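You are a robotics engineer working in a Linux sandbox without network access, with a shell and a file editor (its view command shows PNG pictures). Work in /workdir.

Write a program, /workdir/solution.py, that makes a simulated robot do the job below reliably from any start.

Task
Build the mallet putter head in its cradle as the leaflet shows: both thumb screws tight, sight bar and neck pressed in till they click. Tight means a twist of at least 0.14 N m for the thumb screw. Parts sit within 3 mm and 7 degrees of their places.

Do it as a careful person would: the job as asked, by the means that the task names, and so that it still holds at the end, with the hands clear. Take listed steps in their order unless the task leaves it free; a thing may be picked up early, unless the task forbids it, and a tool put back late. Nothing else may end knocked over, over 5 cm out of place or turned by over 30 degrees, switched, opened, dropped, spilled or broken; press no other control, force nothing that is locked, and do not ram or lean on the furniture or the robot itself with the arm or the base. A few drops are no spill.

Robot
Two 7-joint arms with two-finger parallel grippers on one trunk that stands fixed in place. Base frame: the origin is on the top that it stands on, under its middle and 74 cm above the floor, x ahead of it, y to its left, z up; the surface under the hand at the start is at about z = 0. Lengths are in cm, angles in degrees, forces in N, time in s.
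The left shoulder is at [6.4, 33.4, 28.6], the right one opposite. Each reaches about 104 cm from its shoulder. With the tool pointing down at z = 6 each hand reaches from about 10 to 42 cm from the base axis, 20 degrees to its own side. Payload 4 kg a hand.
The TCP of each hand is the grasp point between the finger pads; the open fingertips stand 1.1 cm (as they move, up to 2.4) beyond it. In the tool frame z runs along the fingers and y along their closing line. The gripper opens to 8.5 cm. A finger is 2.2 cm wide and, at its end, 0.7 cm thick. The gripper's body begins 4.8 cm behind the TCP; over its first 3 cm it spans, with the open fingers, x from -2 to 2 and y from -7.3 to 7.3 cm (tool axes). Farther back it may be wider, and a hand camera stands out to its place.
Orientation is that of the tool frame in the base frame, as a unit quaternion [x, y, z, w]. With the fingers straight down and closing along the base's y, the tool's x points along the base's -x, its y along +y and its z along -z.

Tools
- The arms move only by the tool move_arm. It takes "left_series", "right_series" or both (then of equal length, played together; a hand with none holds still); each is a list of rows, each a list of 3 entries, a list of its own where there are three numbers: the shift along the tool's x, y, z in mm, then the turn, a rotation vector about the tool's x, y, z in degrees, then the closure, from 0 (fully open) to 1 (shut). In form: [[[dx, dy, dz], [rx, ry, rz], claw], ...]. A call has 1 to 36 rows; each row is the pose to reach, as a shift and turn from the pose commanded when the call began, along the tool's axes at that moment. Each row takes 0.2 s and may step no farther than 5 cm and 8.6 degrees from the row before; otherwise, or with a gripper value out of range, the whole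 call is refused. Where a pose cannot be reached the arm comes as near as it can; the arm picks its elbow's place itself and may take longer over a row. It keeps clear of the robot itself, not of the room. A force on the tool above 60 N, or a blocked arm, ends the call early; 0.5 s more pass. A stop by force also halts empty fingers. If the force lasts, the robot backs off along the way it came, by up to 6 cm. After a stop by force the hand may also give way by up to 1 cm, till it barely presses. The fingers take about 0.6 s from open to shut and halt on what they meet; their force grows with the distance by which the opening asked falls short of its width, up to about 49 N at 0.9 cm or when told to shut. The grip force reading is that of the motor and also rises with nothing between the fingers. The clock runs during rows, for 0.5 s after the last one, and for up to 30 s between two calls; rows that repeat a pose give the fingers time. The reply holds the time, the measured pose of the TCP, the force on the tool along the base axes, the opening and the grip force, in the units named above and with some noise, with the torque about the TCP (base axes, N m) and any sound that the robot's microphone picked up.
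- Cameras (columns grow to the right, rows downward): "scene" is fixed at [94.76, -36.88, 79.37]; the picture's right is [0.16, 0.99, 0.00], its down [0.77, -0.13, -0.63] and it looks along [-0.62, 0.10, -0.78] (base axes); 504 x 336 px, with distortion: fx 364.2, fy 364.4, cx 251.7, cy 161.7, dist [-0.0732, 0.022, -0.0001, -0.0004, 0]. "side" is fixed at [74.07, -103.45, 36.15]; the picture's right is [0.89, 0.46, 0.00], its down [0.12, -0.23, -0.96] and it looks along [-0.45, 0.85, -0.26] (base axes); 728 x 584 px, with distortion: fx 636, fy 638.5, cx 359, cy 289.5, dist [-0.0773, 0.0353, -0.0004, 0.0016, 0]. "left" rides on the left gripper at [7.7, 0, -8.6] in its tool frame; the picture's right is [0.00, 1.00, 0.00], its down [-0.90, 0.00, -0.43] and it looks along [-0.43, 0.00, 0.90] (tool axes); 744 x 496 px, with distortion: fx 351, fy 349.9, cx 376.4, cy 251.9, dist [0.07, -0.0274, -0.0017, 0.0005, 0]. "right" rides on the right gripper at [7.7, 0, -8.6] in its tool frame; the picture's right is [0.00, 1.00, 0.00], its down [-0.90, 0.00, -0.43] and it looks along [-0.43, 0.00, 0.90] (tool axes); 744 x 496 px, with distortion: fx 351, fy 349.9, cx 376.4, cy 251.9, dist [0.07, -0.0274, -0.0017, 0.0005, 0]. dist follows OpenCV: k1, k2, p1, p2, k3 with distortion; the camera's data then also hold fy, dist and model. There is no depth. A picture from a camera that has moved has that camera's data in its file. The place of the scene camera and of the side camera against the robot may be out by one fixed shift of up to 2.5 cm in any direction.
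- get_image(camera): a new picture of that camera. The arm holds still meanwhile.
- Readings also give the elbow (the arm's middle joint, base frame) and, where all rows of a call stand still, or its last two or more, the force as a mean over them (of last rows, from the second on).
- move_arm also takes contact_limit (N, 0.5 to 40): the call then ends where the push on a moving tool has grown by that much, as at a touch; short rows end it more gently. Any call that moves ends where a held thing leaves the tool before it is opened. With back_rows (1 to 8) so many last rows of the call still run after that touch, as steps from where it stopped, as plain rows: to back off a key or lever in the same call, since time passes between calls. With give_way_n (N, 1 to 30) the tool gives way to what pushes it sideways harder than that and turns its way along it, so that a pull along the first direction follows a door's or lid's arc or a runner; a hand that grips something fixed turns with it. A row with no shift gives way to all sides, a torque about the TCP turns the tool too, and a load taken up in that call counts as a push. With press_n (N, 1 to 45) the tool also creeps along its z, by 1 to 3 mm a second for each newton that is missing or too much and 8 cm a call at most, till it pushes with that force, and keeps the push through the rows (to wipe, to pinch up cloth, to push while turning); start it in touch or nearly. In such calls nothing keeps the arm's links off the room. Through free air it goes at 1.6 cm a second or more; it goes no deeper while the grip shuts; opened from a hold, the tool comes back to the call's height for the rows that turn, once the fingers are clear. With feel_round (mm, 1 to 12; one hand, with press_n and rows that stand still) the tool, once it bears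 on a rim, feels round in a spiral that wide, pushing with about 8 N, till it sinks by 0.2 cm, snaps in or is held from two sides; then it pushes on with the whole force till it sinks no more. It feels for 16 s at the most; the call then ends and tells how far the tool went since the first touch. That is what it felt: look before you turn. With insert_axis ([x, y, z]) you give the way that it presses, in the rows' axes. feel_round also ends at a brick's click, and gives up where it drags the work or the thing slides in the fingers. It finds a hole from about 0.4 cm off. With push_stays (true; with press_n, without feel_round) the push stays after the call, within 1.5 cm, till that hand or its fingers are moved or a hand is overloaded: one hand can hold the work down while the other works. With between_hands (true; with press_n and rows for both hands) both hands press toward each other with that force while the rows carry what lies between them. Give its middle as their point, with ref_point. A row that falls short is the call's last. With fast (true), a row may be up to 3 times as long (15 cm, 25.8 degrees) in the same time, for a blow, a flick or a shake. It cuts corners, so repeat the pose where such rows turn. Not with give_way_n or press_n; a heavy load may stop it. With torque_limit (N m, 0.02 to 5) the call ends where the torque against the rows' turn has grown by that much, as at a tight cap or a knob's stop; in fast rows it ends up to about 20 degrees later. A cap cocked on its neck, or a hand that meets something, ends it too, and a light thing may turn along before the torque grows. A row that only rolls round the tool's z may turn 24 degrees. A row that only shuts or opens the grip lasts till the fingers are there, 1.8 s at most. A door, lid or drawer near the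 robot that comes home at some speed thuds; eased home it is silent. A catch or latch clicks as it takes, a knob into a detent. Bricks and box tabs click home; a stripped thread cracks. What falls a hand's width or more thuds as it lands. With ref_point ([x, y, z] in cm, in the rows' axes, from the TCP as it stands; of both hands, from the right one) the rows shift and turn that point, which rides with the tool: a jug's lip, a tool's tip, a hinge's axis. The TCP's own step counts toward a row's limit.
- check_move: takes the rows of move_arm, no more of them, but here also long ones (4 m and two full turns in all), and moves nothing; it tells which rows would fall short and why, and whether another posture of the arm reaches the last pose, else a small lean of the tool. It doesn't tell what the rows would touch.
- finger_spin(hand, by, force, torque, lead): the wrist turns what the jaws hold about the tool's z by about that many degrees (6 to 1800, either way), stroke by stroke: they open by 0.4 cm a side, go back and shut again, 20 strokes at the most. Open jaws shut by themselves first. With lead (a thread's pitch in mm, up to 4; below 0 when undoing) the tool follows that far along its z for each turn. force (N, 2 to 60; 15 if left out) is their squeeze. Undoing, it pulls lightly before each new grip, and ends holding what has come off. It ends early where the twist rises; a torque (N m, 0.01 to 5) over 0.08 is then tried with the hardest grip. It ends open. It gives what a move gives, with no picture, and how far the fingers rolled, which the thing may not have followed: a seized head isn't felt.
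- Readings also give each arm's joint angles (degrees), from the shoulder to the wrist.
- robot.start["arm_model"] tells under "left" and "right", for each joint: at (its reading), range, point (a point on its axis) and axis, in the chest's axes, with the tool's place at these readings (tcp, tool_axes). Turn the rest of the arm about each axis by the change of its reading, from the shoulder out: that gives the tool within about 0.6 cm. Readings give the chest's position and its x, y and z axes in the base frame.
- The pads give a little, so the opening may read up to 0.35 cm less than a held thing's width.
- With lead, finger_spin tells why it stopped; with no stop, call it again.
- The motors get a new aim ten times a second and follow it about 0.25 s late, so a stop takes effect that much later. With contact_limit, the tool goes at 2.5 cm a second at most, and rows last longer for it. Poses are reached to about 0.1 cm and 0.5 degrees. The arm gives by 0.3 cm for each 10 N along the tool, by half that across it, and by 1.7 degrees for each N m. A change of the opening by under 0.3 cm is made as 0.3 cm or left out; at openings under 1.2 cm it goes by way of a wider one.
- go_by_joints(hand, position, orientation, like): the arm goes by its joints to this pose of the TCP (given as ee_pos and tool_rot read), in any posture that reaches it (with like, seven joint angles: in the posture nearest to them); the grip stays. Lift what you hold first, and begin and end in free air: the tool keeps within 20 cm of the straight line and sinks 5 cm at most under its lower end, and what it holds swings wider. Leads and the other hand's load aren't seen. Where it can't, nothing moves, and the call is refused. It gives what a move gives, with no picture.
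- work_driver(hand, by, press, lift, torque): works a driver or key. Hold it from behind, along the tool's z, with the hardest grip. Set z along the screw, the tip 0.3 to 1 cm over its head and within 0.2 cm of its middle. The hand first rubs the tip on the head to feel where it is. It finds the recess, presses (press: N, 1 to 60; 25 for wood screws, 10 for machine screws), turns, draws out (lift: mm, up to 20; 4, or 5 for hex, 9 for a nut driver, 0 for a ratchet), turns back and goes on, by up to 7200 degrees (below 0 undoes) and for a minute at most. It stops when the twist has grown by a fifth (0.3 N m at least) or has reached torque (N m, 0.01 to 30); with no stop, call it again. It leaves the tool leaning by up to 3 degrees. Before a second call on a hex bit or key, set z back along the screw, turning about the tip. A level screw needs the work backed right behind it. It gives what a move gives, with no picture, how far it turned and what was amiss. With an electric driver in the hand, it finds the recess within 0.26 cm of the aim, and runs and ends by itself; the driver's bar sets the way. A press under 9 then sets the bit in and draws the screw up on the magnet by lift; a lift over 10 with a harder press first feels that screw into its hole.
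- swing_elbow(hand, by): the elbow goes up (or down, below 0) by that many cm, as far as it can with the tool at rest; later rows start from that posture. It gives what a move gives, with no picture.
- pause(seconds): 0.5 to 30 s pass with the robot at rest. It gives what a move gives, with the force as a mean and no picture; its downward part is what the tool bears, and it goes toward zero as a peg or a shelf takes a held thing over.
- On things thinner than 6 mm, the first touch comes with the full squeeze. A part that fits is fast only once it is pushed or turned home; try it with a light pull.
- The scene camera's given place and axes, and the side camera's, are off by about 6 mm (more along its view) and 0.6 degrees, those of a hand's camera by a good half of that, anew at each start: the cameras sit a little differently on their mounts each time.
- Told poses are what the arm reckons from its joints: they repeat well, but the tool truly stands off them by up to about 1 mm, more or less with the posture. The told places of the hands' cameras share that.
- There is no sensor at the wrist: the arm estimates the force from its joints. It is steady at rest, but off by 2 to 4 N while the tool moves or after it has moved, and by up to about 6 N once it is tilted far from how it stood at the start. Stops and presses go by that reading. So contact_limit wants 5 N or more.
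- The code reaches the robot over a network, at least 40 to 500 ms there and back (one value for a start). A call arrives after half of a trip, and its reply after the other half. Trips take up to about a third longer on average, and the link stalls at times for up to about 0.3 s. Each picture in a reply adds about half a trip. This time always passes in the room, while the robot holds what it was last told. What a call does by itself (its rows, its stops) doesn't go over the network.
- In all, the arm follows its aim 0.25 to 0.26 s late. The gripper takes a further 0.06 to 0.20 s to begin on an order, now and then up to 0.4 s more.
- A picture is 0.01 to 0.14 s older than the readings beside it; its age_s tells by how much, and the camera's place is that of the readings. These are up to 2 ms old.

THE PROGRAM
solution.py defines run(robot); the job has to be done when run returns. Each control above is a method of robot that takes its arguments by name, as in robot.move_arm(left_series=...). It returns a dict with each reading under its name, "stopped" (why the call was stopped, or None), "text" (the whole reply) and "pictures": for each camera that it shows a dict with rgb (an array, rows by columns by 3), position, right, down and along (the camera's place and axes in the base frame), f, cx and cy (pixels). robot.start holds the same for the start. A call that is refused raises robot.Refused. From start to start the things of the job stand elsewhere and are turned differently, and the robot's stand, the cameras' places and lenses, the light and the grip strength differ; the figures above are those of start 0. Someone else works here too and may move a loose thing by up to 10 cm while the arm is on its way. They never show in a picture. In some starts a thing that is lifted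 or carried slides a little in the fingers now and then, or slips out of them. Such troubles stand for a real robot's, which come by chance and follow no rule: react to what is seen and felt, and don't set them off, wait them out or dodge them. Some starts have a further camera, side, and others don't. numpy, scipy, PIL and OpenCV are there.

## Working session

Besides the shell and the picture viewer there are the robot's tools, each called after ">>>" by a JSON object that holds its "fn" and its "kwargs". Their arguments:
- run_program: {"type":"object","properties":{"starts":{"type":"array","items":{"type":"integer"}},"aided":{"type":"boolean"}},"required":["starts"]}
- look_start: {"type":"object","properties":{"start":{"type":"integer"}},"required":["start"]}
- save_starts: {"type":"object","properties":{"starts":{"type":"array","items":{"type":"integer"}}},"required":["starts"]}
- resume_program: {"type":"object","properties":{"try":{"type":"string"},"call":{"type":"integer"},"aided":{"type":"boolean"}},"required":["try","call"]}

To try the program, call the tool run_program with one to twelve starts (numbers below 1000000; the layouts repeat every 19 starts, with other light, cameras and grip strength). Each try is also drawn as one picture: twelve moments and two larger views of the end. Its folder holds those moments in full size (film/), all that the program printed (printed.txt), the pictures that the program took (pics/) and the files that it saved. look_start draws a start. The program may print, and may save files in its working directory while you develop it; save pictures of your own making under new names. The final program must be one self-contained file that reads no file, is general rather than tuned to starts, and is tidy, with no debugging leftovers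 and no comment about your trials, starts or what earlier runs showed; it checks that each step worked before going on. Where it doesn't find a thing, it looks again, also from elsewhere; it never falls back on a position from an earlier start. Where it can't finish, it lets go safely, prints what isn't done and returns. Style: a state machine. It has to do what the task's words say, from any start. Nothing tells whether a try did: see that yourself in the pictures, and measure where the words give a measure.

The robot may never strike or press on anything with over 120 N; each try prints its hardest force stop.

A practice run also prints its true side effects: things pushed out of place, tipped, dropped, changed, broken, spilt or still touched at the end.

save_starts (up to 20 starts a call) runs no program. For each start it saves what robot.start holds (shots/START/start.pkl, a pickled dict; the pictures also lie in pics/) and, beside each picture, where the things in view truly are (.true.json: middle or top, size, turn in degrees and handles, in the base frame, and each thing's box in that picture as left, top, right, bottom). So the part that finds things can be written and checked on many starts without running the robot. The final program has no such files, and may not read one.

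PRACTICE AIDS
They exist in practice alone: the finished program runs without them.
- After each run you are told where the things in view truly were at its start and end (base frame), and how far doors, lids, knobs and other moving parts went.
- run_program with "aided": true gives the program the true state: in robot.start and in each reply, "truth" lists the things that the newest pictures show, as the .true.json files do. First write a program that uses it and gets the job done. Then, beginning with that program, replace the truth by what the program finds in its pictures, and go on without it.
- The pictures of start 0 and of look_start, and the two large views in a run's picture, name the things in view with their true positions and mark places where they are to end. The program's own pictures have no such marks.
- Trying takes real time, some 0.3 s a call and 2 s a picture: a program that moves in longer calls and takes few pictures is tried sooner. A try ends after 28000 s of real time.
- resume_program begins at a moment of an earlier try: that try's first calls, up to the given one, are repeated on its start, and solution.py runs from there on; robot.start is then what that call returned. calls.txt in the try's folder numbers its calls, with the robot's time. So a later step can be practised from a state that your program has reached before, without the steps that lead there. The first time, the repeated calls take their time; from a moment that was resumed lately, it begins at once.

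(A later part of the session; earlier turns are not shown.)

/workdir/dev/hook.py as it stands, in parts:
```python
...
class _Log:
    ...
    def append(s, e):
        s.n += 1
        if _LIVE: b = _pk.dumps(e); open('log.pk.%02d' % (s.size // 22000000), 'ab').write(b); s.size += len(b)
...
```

>>> {"fn": "run_program", "kwargs": {"starts": [136,137,138,139,140,141,142,143,144,145]}}

```text
start 136: the program ran to its end; ended at 1263 s after 676 calls; force stops 0; side effects: none; picture: runs/041_start136/film.png
truly, at the start (base frame, cm): mallet body middle [21.9, 2.7, 1.3], turned 111.0 degrees; face insert middle [38.1, -32.8, 1.3], turned -101.0 degrees; brass weight middle [25.0, -12.3, 2.7], turned -99.0 degrees; brass weight middle [38.7, -18.0, 1.1], turned -29.0 degrees; red weight middle [16.0, -38.0, 1.1], turned -138.0 degrees; red weight middle [19.4, -8.5, 1.1], turned -117.0 degrees; crown plate middle [39.2, 38.4, 0.4], turned 0.0 degrees; thumb screw middle [39.6, -6.8, 1.0], turned -51.0 degrees; thumb screw middle [32.7, -18.7, 0.8], turned -5.0 degrees; sight bar middle [27.0, -18.7, 1.4], turned -115.0 degrees; putter neck middle [9.3, -15.2, 1.1], turned -46.0 degrees; leaflet middle [56.4, -20.7, 13.3], turned -90.0 degrees; parts block middle [33.2, -36.9, 0.7], turned -101.0 degrees; crown rest middle [32.9, 24.5, 0.5], turned -90.0 degrees; masking tape middle [70.0, -53.0, 1.3], turned -90.0 degrees; ferrules carton middle [72.0, 35.0, 2.8], turned -93.0 degrees
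truly, at the end (base frame, cm): mallet body middle [30.5, -10.0, 2.1], turned -90.0 degrees; face insert middle [25.8, -10.1, 2.3], turned -90.0 degrees; brass weight middle [28.8, -14.2, 2.3], turned -101.0 degrees; brass weight middle [28.7, -6.0, 2.3], turned -28.0 degrees; red weight middle [33.4, -13.1, 2.3], turned -135.0 degrees; red weight middle [33.3, -6.9, 2.3], turned -114.0 degrees; crown plate middle [30.9, -10.0, 3.0], turned -89.0 degrees; thumb screw middle [31.0, -6.7, 3.3], turned -148.0 degrees; thumb screw middle [31.0, -13.3, 3.3], turned -19.0 degrees; sight bar middle [30.9, -10.0, 3.1], turned -88.0 degrees; putter neck middle [26.2, -14.5, 5.6], turned -89.0 degrees; parts block middle [33.2, -37.0, 0.7], turned -100.0 degrees; crown rest middle [32.9, 24.5, 0.5], turned -90.0 degrees
Done: mallet body into the cradle
Done: face insert into its slot
Done: brass weight into the left front pocket
Done: brass weight into the right front pocket
Done: red weight into the left rear pocket
Done: red weight into the right rear pocket
Done: crown plate on to the body
left thumb screw in and tight: the jaws have shut to 0.00 cm, but not on the thumb screw as meant
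left thumb screw in and tight: the thumb screw is not where it was seen
Done: left thumb screw in and tight
Done: right thumb screw in and tight
Done: sight bar pressed in
Done: neck pressed in
The putter head is built.

start 137: the program ran to its end; ended at 812 s after 500 calls; force stops 0; side effects: none; picture: runs/041_start137/film.png
truly, at the start (base frame, cm): mallet body middle [13.7, -17.8, 1.3], turned -96.0 degrees; face insert middle [54.1, -32.4, 1.3], turned -54.0 degrees; brass weight middle [25.0, -5.7, 1.1], turned 156.0 degrees; brass weight middle [65.8, -35.8, 1.1], turned 149.0 degrees; red weight middle [51.4, -53.4, 1.1], turned -162.0 degrees; red weight middle [40.1, -40.1, 1.1], turned -14.0 degrees; crown plate middle [14.6, 14.5, 1.1], turned 99.0 degrees; thumb screw middle [31.6, -9.1, 1.0], turned 106.0 degrees; thumb screw middle [28.8, -25.9, 1.0], turned -66.0 degrees; sight bar middle [33.8, -37.7, 0.5], turned -31.0 degrees; putter neck middle [21.2, -29.4, 1.1], turned 25.0 degrees; leaflet middle [51.8, -2.8, 13.3], turned -49.0 degrees; parts block middle [53.9, -38.8, 0.7], turned -54.0 degrees; crown rest middle [13.0, 5.2, 0.5], turned -45.0 degrees
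truly, at the end (base frame, cm): mallet body middle [35.7, -21.0, 2.1], turned -45.0 degrees; face insert middle [32.4, -24.3, 2.3], turned -45.0 degrees; brass weight middle [37.4, -25.1, 2.3], turned 155.0 degrees; brass weight middle [31.6, -19.4, 2.3], turned 153.0 degrees; red weight middle [39.9, -21.1, 2.3], turned -169.0 degrees; red weight middle [35.5, -16.8, 2.3], turned -19.0 degrees; crown plate middle [36.0, -20.6, 3.0], turned -44.0 degrees; thumb screw middle [38.4, -22.9, 3.3], turned 96.0 degrees; thumb screw middle [33.8, -18.3, 3.3], turned -83.0 degrees; sight bar middle [36.0, -20.7, 3.1], turned -44.0 degrees; putter neck middle [35.8, -27.1, 5.6], turned -45.0 degrees; ferrules carton middle [33.2, 40.3, 2.8], turned -48.0 degrees; leaflet middle [51.8, -2.8, 13.3], turned -49.0 degrees; crown rest middle [13.0, 5.2, 0.5], turned -45.0 degrees; parts block middle [53.9, -38.8, 0.7], turned -54.0 degrees; lead tape carton middle [21.9, 50.2, 2.8], turned -41.0 degrees
Done: mallet body into the cradle
Done: face insert into its slot
Done: brass weight into the left front pocket
Done: brass weight into the right front pocket
Done: red weight into the left rear pocket
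Done: red weight into the right rear pocket
Done: crown plate on to the body
Done: left thumb screw in and tight
Done: right thumb screw in and tight
Done: sight bar pressed in
Done: neck pressed in
The putter head is built.

start 138: the program ran to its end; ended at 1173 s after 578 calls; force stops 0; side effects: none; picture: runs/041_start138/film.png
truly, at the start (base frame, cm): mallet body middle [17.1, -4.3, 1.3], turned 57.0 degrees; face insert middle [46.0, -26.6, 1.3], turned -39.0 degrees; brass weight middle [53.6, -21.4, 1.1], turned 22.0 degrees; brass weight middle [55.6, -26.5, 1.1], turned -95.0 degrees; red weight middle [44.2, -46.6, 1.1], turned 21.0 degrees; red weight middle [42.6, -14.6, 1.1], turned 121.0 degrees; crown plate middle [0.4, 19.1, 1.2], turned 0.0 degrees; thumb screw middle [30.0, -1.7, 1.0], turned 70.0 degrees; thumb screw middle [39.7, -22.3, 1.0], turned 130.0 degrees; sight bar middle [29.3, -38.3, 0.5], turned -157.0 degrees; putter neck middle [53.1, -33.6, 4.3], turned -39.0 degrees; leaflet middle [41.5, 6.4, 13.3], turned -43.0 degrees; parts block middle [47.4, -32.9, 0.7], turned -39.0 degrees; crown rest middle [6.5, 16.4, 0.5], turned -83.0 degrees
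truly, at the end (base frame, cm): mallet body middle [28.7, -13.8, 2.1], turned -44.0 degrees; face insert middle [25.4, -17.2, 2.3], turned -44.0 degrees; brass weight middle [24.5, -12.2, 2.3], turned 17.0 degrees; brass weight middle [30.4, -17.9, 2.3], turned -99.0 degrees; red weight middle [32.9, -13.9, 2.3], turned 16.0 degrees; red weight middle [28.5, -9.5, 2.3], turned 125.0 degrees; crown plate middle [29.0, -13.4, 3.0], turned -45.0 degrees; thumb screw middle [26.7, -11.1, 3.3], turned 68.0 degrees; thumb screw middle [31.4, -15.7, 3.3], turned 179.0 degrees; sight bar middle [29.0, -13.5, 3.1], turned 135.0 degrees; putter neck middle [28.8, -20.0, 5.6], turned -45.0 degrees; leaflet middle [41.5, 6.4, 13.3], turned -43.0 degrees; ferrules carton middle [26.2, 47.4, 2.8], turned -48.0 degrees; parts block middle [47.4, -32.9, 0.7], turned -39.0 degrees; crown rest middle [6.6, 16.4, 0.5], turned -83.0 degrees
Done: mallet body into the cradle
Done: face insert into its slot
Done: brass weight into the left front pocket
Done: brass weight into the right front pocket
Done: red weight into the left rear pocket
Done: red weight into the right rear pocket
crown plate on to the body: no way with the crown plate like this
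Done: crown plate on to the body
Done: left thumb screw in and tight
Done: right thumb screw in and tight
Done: sight bar pressed in
Done: neck pressed in
The putter head is built.

start 139: the program ran to its end; ended at 904 s after 584 calls; force stops 0; side effects: none; picture: runs/041_start139/film.png
truly, at the start (base frame, cm): mallet body middle [27.5, 10.0, 1.3], turned -168.0 degrees; face insert middle [38.3, -31.2, 1.3], turned -97.0 degrees; brass weight middle [29.3, -8.2, 1.9], turned 24.0 degrees; brass weight middle [20.3, -25.0, 1.1], turned 6.0 degrees; red weight middle [17.1, -40.2, 1.1], turned 177.0 degrees; red weight middle [42.2, -12.5, 1.1], turned 53.0 degrees; crown plate middle [23.6, 38.1, 0.4], turned -27.0 degrees; thumb screw middle [25.6, -22.3, 1.0], turned -10.0 degrees; thumb screw middle [39.6, -1.5, 1.0], turned 166.0 degrees; sight bar middle [21.3, -7.3, 0.5], turned -169.0 degrees; putter neck middle [20.8, -18.3, 1.1], turned -25.0 degrees; leaflet middle [57.6, -2.6, 13.3], turned -98.0 degrees; parts block middle [33.7, -35.7, 0.7], turned -97.0 degrees; crown rest middle [32.9, 24.5, 0.5], turned -90.0 degrees; masking tape middle [70.0, -53.0, 1.3], turned -90.0 degrees
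truly, at the end (base frame, cm): mallet body middle [30.5, -10.0, 2.1], turned -90.0 degrees; face insert middle [25.8, -10.0, 2.3], turned -90.0 degrees; brass weight middle [28.7, -14.1, 2.3], turned 26.0 degrees; brass weight middle [28.7, -5.8, 2.3], turned 4.0 degrees; red weight middle [33.3, -6.9, 2.3], turned 178.0 degrees; red weight middle [33.3, -13.1, 2.3], turned 59.0 degrees; crown plate middle [30.9, -10.0, 3.0], turned -90.0 degrees; thumb screw middle [31.0, -6.7, 3.3], turned -14.0 degrees; thumb screw middle [31.0, -13.3, 3.3], turned 155.0 degrees; sight bar middle [30.9, -10.0, 3.1], turned -90.0 degrees; putter neck middle [26.2, -14.4, 5.6], turned -90.0 degrees; parts block middle [33.7, -35.7, 0.7], turned -97.0 degrees; crown rest middle [32.9, 24.5, 0.5], turned -90.0 degrees
Done: mallet body into the cradle
Done: face insert into its slot
Done: brass weight into the left front pocket
Done: brass weight into the right front pocket
Done: red weight into the left rear pocket
Done: red weight into the right rear pocket
Done: crown plate on to the body
Done: left thumb screw in and tight
Done: right thumb screw in and tight
Done: sight bar pressed in
Done: neck pressed in
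The putter head is built.

start 140: the program ran to its end; ended at 1226 s after 616 calls; force stops 0; side effects: none; picture: runs/041_start140/film.png
truly, at the start (base frame, cm): mallet body middle [12.8, -16.7, 1.3], turned -54.0 degrees; face insert middle [35.1, -50.9, 1.3], turned -91.0 degrees; brass weight middle [24.9, -31.5, 2.7], turned -99.0 degrees; brass weight middle [25.3, -27.7, 2.7], turned 99.0 degrees; red weight middle [41.2, -52.1, 1.1], turned 48.0 degrees; red weight middle [30.6, -27.7, 1.9], turned 47.0 degrees; crown plate middle [32.3, 8.2, 1.1], turned 148.0 degrees; thumb screw middle [13.5, -34.5, 1.0], turned 96.0 degrees; thumb screw middle [19.9, -34.6, 1.0], turned 76.0 degrees; sight bar middle [17.8, -50.6, 0.5], turned 141.0 degrees; putter neck middle [39.1, -38.2, 1.1], turned 121.0 degrees; crown rest middle [27.6, 0.9, 0.5], turned -107.0 degrees; parts block middle [31.0, -55.8, 0.7], turned -91.0 degrees; leaflet middle [58.2, -21.1, 13.3], turned -78.0 degrees; masking tape middle [70.0, -73.0, 1.3], turned -90.0 degrees; mug middle [58.0, -93.0, 4.8], turned -50.0 degrees
truly, at the end (base frame, cm): mallet body middle [30.4, -30.0, 2.1], turned -90.0 degrees; face insert middle [25.7, -30.0, 2.3], turned -90.0 degrees; brass weight middle [28.6, -25.9, 2.3], turned -102.0 degrees; brass weight middle [28.6, -34.1, 2.3], turned 99.0 degrees; red weight middle [33.2, -33.1, 2.3], turned 48.0 degrees; red weight middle [33.2, -26.9, 2.3], turned 46.0 degrees; crown plate middle [30.8, -30.0, 3.0], turned -90.0 degrees; thumb screw middle [30.9, -33.3, 3.3], turned 146.0 degrees; thumb screw middle [30.9, -26.7, 3.3], turned 74.0 degrees; sight bar middle [30.8, -30.0, 3.1], turned -90.0 degrees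; putter neck middle [26.1, -34.4, 5.6], turned -90.0 degrees; parts block middle [31.0, -55.8, 0.7], turned -91.0 degrees
Done: mallet body into the cradle
Done: face insert into its slot
Done: brass weight into the left front pocket
Done: brass weight into the right front pocket
Done: red weight into the left rear pocket
Done: red weight into the right rear pocket
Done: crown plate on to the body
Done: left thumb screw in and tight
Done: right thumb screw in and tight
Done: sight bar pressed in
Done: neck pressed in
The putter head is built.

start 141: the program ran to its end; ended at 1482 s after 904 calls; force stops 0; side effects: none; picture: runs/041_start141/film.png
truly, at the start (base frame, cm): mallet body middle [20.5, 10.5, 1.3], turned -79.0 degrees; face insert middle [32.3, -30.2, 1.3], turned -91.0 degrees; brass weight middle [19.9, -1.7, 1.1], turned 109.0 degrees; brass weight middle [22.4, -18.1, 0.9], turned -118.0 degrees; red weight middle [22.4, -13.8, 0.9], turned 176.0 degrees; red weight middle [21.3, -8.6, 0.9], turned 68.0 degrees; crown plate middle [34.6, 22.8, 1.2], turned 73.0 degrees; thumb screw middle [32.3, 1.8, 1.0], turned -88.0 degrees; thumb screw middle [9.0, -25.9, 1.0], turned 41.0 degrees; sight bar middle [15.4, -21.7, 0.5], turned -143.0 degrees; putter neck middle [43.1, -27.7, 1.1], turned 136.0 degrees; leaflet middle [58.5, -11.8, 13.3], turned -84.0 degrees; parts block middle [28.2, -35.2, 0.7], turned -91.0 degrees; crown rest middle [39.5, 21.1, 0.5], turned -108.0 degrees; masking tape middle [70.0, -53.0, 1.3], turned -90.0 degrees; ferrules carton middle [72.0, 35.0, 2.8], turned -93.0 degrees
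truly, at the end (base frame, cm): mallet body middle [30.5, -10.1, 2.1], turned -90.0 degrees; face insert middle [25.8, -10.1, 2.3], turned -90.0 degrees; brass weight middle [28.7, -5.9, 2.3], turned 115.0 degrees; brass weight middle [28.8, -14.1, 2.3], turned 20.0 degrees; red weight middle [33.3, -6.9, 2.3], turned 74.0 degrees; red weight middle [33.3, -13.1, 2.3], turned -45.0 degrees; crown plate middle [30.9, -10.0, 3.0], turned -90.0 degrees; thumb screw middle [31.0, -6.8, 3.3], turned 153.0 degrees; thumb screw middle [31.0, -13.4, 3.3], turned 39.0 degrees; sight bar middle [30.9, -10.1, 3.1], turned 90.0 degrees; putter neck middle [26.2, -14.5, 5.6], turned -90.0 degrees; parts block middle [28.2, -35.2, 0.7], turned -91.0 degrees; crown rest middle [39.5, 21.0, 0.5], turned -108.0 degrees
Done: mallet body into the cradle
Done: face insert into its slot
Done: brass weight into the left front pocket
brass weight into the right front pocket: the brass weight slipped out of the fingers
Done: brass weight into the right front pocket
Done: red weight into the left rear pocket
Done: red weight into the right rear pocket
Done: crown plate on to the body
Done: left thumb screw in and tight
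Done: right thumb screw in and tight
Done: sight bar pressed in
neck pressed in: the putter neck slipped out of the fingers
Done: neck pressed in
The putter head is built.

start 142: the program ran to its end; ended at 948 s after 591 calls; force stops 0; side effects: none; picture: runs/041_start142/film.png
truly, at the start (base frame, cm): mallet body middle [31.0, 17.1, 1.3], turned 132.0 degrees; face insert middle [34.0, -18.0, 1.3], turned -90.0 degrees; brass weight middle [22.5, 3.3, 1.1], turned -5.0 degrees; brass weight middle [27.2, -2.5, 1.9], turned -49.0 degrees; red weight middle [16.9, -27.8, 1.1], turned -134.0 degrees; red weight middle [29.9, -8.7, 1.9], turned 33.0 degrees; crown plate middle [26.2, 42.3, 1.0], turned 15.0 degrees; thumb screw middle [44.2, -23.6, 1.0], turned -141.0 degrees; thumb screw middle [38.8, -9.0, 1.0], turned 20.0 degrees; sight bar middle [25.8, -28.6, 1.9], turned 0.0 degrees; putter neck middle [13.4, -18.4, 1.1], turned -25.0 degrees; leaflet middle [58.2, 8.4, 13.3], turned -81.0 degrees; parts block middle [30.0, -23.0, 0.7], turned -90.0 degrees; masking tape middle [70.0, -43.0, 1.3], turned -90.0 degrees; crown rest middle [33.0, 34.5, 0.5], turned -90.0 degrees; mug middle [58.0, -63.0, 4.8], turned -50.0 degrees
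truly, at the end (base frame, cm): mallet body middle [30.5, -0.1, 2.1], turned -90.0 degrees; face insert middle [25.8, -0.1, 2.3], turned -90.0 degrees; brass weight middle [28.6, 4.0, 2.3], turned -10.0 degrees; brass weight middle [28.7, -4.2, 2.3], turned -58.0 degrees; red weight middle [33.3, -3.1, 2.3], turned -132.0 degrees; red weight middle [33.2, 3.1, 2.3], turned 33.0 degrees; crown plate middle [30.8, 0.0, 3.0], turned -89.0 degrees; thumb screw middle [31.0, -3.4, 3.3], turned -156.0 degrees; thumb screw middle [31.0, 3.2, 3.3], turned 11.0 degrees; sight bar middle [30.9, -0.1, 3.1], turned -90.0 degrees; putter neck middle [26.2, -4.5, 5.6], turned -90.0 degrees; crown rest middle [33.0, 34.5, 0.5], turned -90.0 degrees; parts block middle [30.0, -23.0, 0.7], turned -90.0 degrees
Done: mallet body into the cradle
Done: face insert into its slot
Done: brass weight into the left front pocket
Done: brass weight into the right front pocket
Done: red weight into the left rear pocket
Done: red weight into the right rear pocket
Done: crown plate on to the body
Done: left thumb screw in and tight
Done: right thumb screw in and tight
Done: sight bar pressed in
Done: neck pressed in
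The putter head is built.

start 143: the program ran to its end; ended at 984 s after 621 calls; force stops 0; side effects: none; picture: runs/041_start143/film.png
truly, at the start (base frame, cm): mallet body middle [14.7, 9.0, 1.3], turned 44.0 degrees; face insert middle [34.2, -31.9, 1.3], turned -89.0 degrees; brass weight middle [17.2, -36.5, 1.1], turned -38.0 degrees; brass weight middle [28.1, -16.5, 2.7], turned -95.0 degrees; red weight middle [40.2, -44.1, 1.1], turned 80.0 degrees; red weight middle [39.9, -36.3, 1.1], turned -180.0 degrees; crown plate middle [47.7, 17.6, 0.4], turned -62.0 degrees; thumb screw middle [34.6, -20.6, 1.0], turned -74.0 degrees; thumb screw middle [19.0, -8.7, 1.0], turned -66.0 degrees; sight bar middle [40.3, -5.6, 0.5], turned -147.0 degrees; putter neck middle [9.7, -19.8, 1.1], turned -106.0 degrees; leaflet middle [56.6, -21.8, 13.3], turned -97.0 degrees; parts block middle [30.2, -37.0, 0.7], turned -89.0 degrees; masking tape middle [70.0, -53.0, 1.3], turned -90.0 degrees; mug middle [58.0, -73.0, 4.8], turned -50.0 degrees; shaft shims carton middle [72.0, -70.0, 2.8], turned -95.0 degrees
truly, at the end (base frame, cm): mallet body middle [30.5, -10.1, 2.1], turned -90.0 degrees; face insert middle [25.7, -10.1, 2.3], turned -90.0 degrees; brass weight middle [28.6, -6.0, 2.3], turned -37.0 degrees; brass weight middle [28.6, -14.1, 2.3], turned -89.0 degrees; red weight middle [33.3, -13.1, 2.3], turned 91.0 degrees; red weight middle [33.2, -6.9, 2.3], turned 175.0 degrees; crown plate middle [30.8, -10.0, 3.0], turned -89.0 degrees; thumb screw middle [30.9, -6.8, 3.3], turned -78.0 degrees; thumb screw middle [31.0, -13.4, 3.3], turned -83.0 degrees; sight bar middle [30.9, -10.1, 3.1], turned -89.0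 degrees; putter neck middle [26.1, -14.5, 5.6], turned -89.0 degrees; parts block middle [30.2, -36.9, 0.7], turned -89.0 degrees; crown rest middle [32.9, 24.5, 0.5], turned -90.0 degrees; leaflet middle [56.6, -21.8, 13.3], turned -97.0 degrees
Done: mallet body into the cradle
Done: face insert into its slot
brass weight into the left front pocket: the jaws have shut to 0.00 cm, but not on the brass weight as meant
brass weight into the left front pocket: the brass weight is not where it was seen
Done: brass weight into the left front pocket
Done: brass weight into the right front pocket
Done: red weight into the left rear pocket
Done: red weight into the right rear pocket
Done: crown plate on to the body
Done: left thumb screw in and tight
Done: right thumb screw in and tight
Done: sight bar pressed in
Done: neck pressed in
The putter head is built.

start 144: the program ran to its end; ended at 906 s after 558 calls; force stops 0; side effects: none; picture: runs/041_start144/film.png
truly, at the start (base frame, cm): mallet body middle [27.9, -6.9, 1.3], turned 105.0 degrees; face insert middle [51.2, -31.9, 1.3], turned -37.0 degrees; brass weight middle [41.5, -27.4, 1.9], turned 118.0 degrees; brass weight middle [41.4, -45.2, 1.1], turned -26.0 degrees; red weight middle [44.8, -18.7, 1.1], turned -157.0 degrees; red weight middle [24.5, -24.8, 1.1], turned 109.0 degrees; crown plate middle [6.5, -15.5, 0.4], turned 146.0 degrees; thumb screw middle [25.8, -31.6, 1.0], turned 174.0 degrees; thumb screw middle [62.3, -19.7, 1.0], turned 102.0 degrees; sight bar middle [28.1, -39.0, 0.5], turned -138.0 degrees; putter neck middle [40.0, -51.7, 1.1], turned -173.0 degrees; leaflet middle [49.1, 3.8, 13.3], turned -46.0 degrees; parts block middle [52.8, -38.1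, 0.7], turned -37.0 degrees
truly, at the end (base frame, cm): mallet body middle [35.6, -20.9, 2.1], turned -46.0 degrees; face insert middle [32.3, -24.2, 2.3], turned -46.0 degrees; brass weight middle [31.5, -19.3, 2.3], turned 110.0 degrees; brass weight middle [37.2, -25.0, 2.3], turned -26.0 degrees; red weight middle [39.8, -21.1, 2.3], turned -155.0 degrees; red weight middle [35.5, -16.7, 2.3], turned 108.0 degrees; crown plate middle [36.0, -20.6, 3.0], turned -45.0 degrees; thumb screw middle [33.7, -18.2, 3.3], turned 159.0 degrees; thumb screw middle [38.3, -22.9, 3.3], turned 98.0 degrees; sight bar middle [35.9, -20.6, 3.1], turned 135.0 degrees; putter neck middle [35.6, -27.1, 5.6], turned -45.0 degrees; leaflet middle [49.1, 3.8, 13.3], turned -46.0 degrees; ferrules carton middle [33.2, 40.3, 2.8], turned -48.0 degrees; crown rest middle [13.0, 5.2, 0.5], turned -45.0 degrees; parts block middle [52.8, -38.1, 0.7], turned -37.0 degrees; lead tape carton middle [21.9, 50.2, 2.8], turned -41.0 degrees
Done: mallet body into the cradle
Done: face insert into its slot
Done: brass weight into the left front pocket
Done: brass weight into the right front pocket
Done: red weight into the left rear pocket
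Done: red weight into the right rear pocket
Done: crown plate on to the body
Done: left thumb screw in and tight
Done: right thumb screw in and tight
Done: sight bar pressed in
Done: neck pressed in
The putter head is built.

start 145: the program ran to its end; ended at 1297 s after 674 calls; force stops 0; side effects: none; picture: runs/041_start145/film.png
truly, at the start (base frame, cm): mallet body middle [22.6, -4.7, 1.3], turned -106.0 degrees; face insert middle [40.0, -41.1, 1.3], turned -123.0 degrees; brass weight middle [26.5, -23.2, 1.7], turned 82.0 degrees; brass weight middle [16.0, -31.9, 1.1], turned 3.0 degrees; red weight middle [19.4, -37.8, 1.1], turned 176.0 degrees; red weight middle [32.5, -9.6, 1.1], turned 78.0 degrees; crown plate middle [40.9, 20.1, 1.0], turned 49.0 degrees; thumb screw middle [42.0, -22.2, 1.0], turned 103.0 degrees; thumb screw middle [41.9, -28.4, 1.0], turned -73.0 degrees; sight bar middle [33.9, -16.1, 2.1], turned 48.0 degrees; putter neck middle [15.1, -20.3, 1.1], turned 159.0 degrees; leaflet middle [56.9, -16.6, 13.3], turned -92.0 degrees; parts block middle [34.0, -43.1, 0.7], turned -123.0 degrees; crown rest middle [32.9, 14.5, 0.5], turned -90.0 degrees; ferrules carton middle [72.0, 25.0, 2.8], turned -93.0 degrees; masking tape middle [70.0, -63.0, 1.3], turned -90.0 degrees
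truly, at the end (base frame, cm): mallet body middle [30.5, -20.0, 2.1], turned -90.0 degrees; face insert middle [25.8, -20.0, 2.3], turned -90.0 degrees; brass weight middle [28.7, -24.1, 2.3], turned 33.0 degrees; brass weight middle [28.7, -15.9, 2.3], turned -46.0 degrees; red weight middle [33.4, -16.9, 2.3], turned 174.0 degrees; red weight middle [33.3, -23.1, 2.3], turned 69.0 degrees; crown plate middle [30.9, -20.0, 3.0], turned -91.0 degrees; thumb screw middle [31.0, -16.7, 3.3], turned 95.0 degrees; thumb screw middle [31.0, -23.3, 3.3], turned -86.0 degrees; sight bar middle [30.9, -20.0, 3.1], turned -91.0 degrees; putter neck middle [26.1, -24.4, 5.6], turned -91.0 degrees; parts block middle [34.0, -43.1, 0.7], turned -123.0 degrees
mallet body into the cradle: the jaws have shut to 0.00 cm, but not on the brass weight as meant
mallet body into the cradle: the brass weight is not where it was seen
Done: mallet body into the cradle
Done: face insert into its slot
Done: brass weight into the left front pocket
Done: brass weight into the right front pocket
Done: red weight into the left rear pocket
Done: red weight into the right rear pocket
Done: crown plate on to the body
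Done: left thumb screw in and tight
Done: right thumb screw in and tight
Done: sight bar pressed in
Done: neck pressed in
The putter head is built.
```

```bash
cd /workdir && ls runs/041_start141 runs/041_start141/film && ls runs/041_start141/pics | tail -8 && grep -n "finger_spin" runs/041_start141/calls.txt | cut -c1-400 && tail -30 runs/041_start141/calls.txt | cut -c1-260
```

```text
runs/041_start141:
calls.txt
film
film.png
pics
printed.txt
solution.py

runs/041_start141/film:
00_0s.png
01_55s.png
02_91s.png
03_142s.png
04_216s.png
05_350s.png
06_483s.png
07_696s.png
08_814s.png
09_1011s.png
10_1265s.png
11_1482s.png
936_right.json
936_right.png
947_right.json
947_right.png
952_right.json
952_right.png
963_right.json
963_right.png
713:713 1091.2 s finger_spin
714:714 1115.7 s finger_spin
715:715 1127.2 s finger_spin
766:766 1264.9 s finger_spin
767:767 1290.3 s finger_spin
768:768 1301.8 s finger_spin
875 1444.6 s get_image
876 1446.7 s move_arm
877 1447.5 s move_arm
878 1448.3 s move_arm
879 1449.1 s move_arm
880 1451.9 s move_arm
881 1452.9 s move_arm
882 1454.3 s move_arm
883 1454.5 s check_move
884 1456.1 s move_arm
885 1457.6 s swing_elbow
886 1457.7 s get_image
887 1458.8 s check_move
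888 1462.8 s move_arm
889 1462.9 s check_move
890 1464.5 s move_arm
891 1464.6 s get_image
892 1467.5 s move_arm
893 1468.3 s move_arm
894 1469.1 s move_arm
895 1469.9 s move_arm
896 1471.6 s move_arm
897 1474.2 s move_arm
898 1475.6 s move_arm
899 1476.4 s move_arm
900 1476.6 s check_move
901 1477.8 s move_arm
902 1477.9 s get_image
903 1479.4 s check_move
904 1482.3 s move_arm
```

View /workdir/runs/041_start141/film.png

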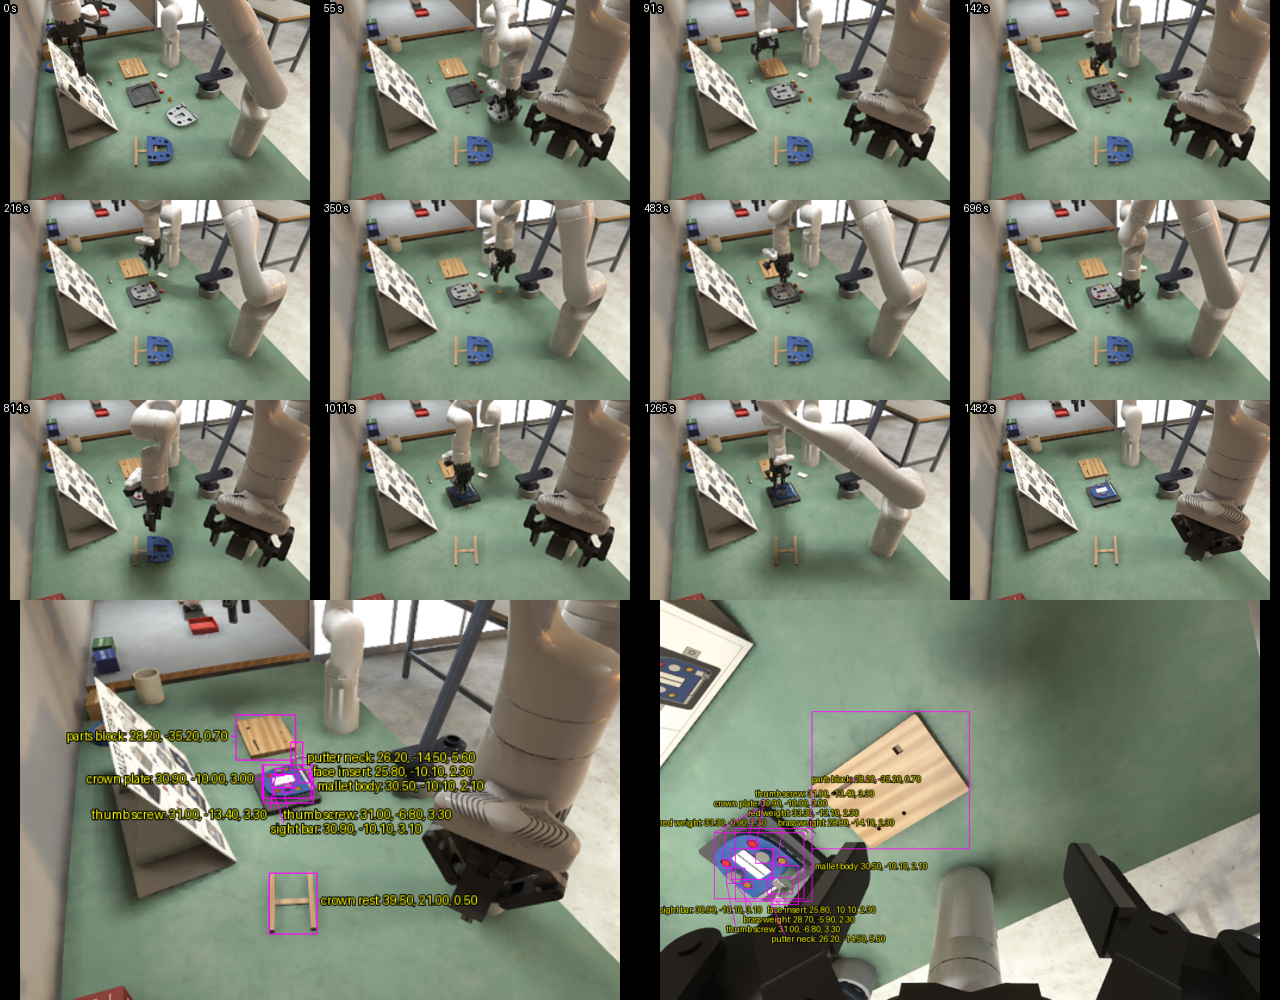

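```bash
cd /workdir && cat > tmp/ends.py <<'EOF'
import sys,glob,json,os,numpy as np,cv2
tiles=[]
for d in sorted(glob.glob('runs/%s_*'%sys.argv[1])):
    f=sorted(glob.glob(d+'/pics/*.png'),key=lambda s:int(os.path.basename(s).split('_')[0]))[-1]
    im=cv2.imread(f); h=cv2.cvtColor(im,cv2.COLOR_BGR2HSV)
    m=((h[...,0]>100)&(h[...,0]<125)&(h[...,1]>110)&(h[...,2]>50)).astype(np.uint8)
    n,l,s,c=cv2.connectedComponentsWithStats(m); k=1+np.argmax(s[1:,4]); x,y=c[k].astype(int)
    p=cv2.copyMakeBorder(im,200,200,200,200,0); t=p[y+200-160:y+200+160,x+200-160:x+200+160].copy()
    cv2.putText(t,d.split('start')[-1],(5,20),0,.7,(0,255,255),2); tiles.append(t)
while len(tiles)%5: tiles.append(tiles[0]*0)
cv2.imwrite('tmp/ends_%s.png'%sys.argv[1],np.vstack([np.hstack(tiles[i:i+5]) for i in range(0,len(tiles),5)]))
EOF
python3 tmp/ends.py 041; grep -n "def tighten" -A32 src/70_job.py; grep -n "click" src/*.py
```

```text
554:    def tighten(self):
555-        """Turns the screw down its thread with the fingers till it takes the twist, and nips it up
556-        a little more, since the twist is felt only roughly."""
557-        step, arm = self.step, self.arm
558-        start = raised(self.target, step.proud)
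559-        arm.move(line(arm.tool, start, 0.8), contact_limit=10)
560-        if difference(arm.tool, start)[0] < 0.25:
561-            arm.settle(start)
562-            for _ in range(3):
563-                reply = arm.call("finger_spin", hand=arm.side, by=1800, force=20, torque=TIGHT, lead=1)
564-                step.turned += reply.get("fingers rolled", 0.0)
565-                step.fast = "torque asked" in (reply["stopped"] or "")
566-                if reply["stopped"] or step.turned > MOST_TURN:
567-                    break
568-        if step.fast and step.turned < LEAST_TURN:
569-            return self.loosen
570-        if step.fast:
571-            arm.call("finger_spin", hand=arm.side, by=30, force=20, torque=NIP, lead=1)
572-        self.back_off()
573-        if step.fast:
574-            return self.check
575-        return self.setback("the screw is not tight", self.take_out if step.turned > MOST_TURN else self.check)
576-
577-    def loosen(self):
578-        """Turns back a screw that has bound before it was down, to be put in afresh."""
579-        step, arm = self.step, self.arm
580-        arm.call("finger_spin", hand=arm.side, by=-step.turned - 180, force=20, torque=2 * TIGHT, lead=-1)
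581-        arm.set_opening(arm.asked)
582-        self.back_off()
583-        return self.setback("the screw binds before it is down", self.take_out)
584-
585-    def press(self):
586-        """Feels for the top of the part, and presses it down till it clicks if it has to."""
src/70_job.py:586:        """Feels for the top of the part, and presses it down till it clicks if it has to."""
src/70_job.py:592:        def clicked():
src/70_job.py:593:            return any("snap" in sound or "click" in sound for sound in self.rig.sounds)
src/70_job.py:606:            if not clicked():
src/70_job.py:608:        step.fast = not step.proud or proud() < (0.3 if clicked() else 0.3 * step.proud)
src/70_job.py:610:        return self.check if step.fast else self.setback("it has not clicked home", self.check)
```

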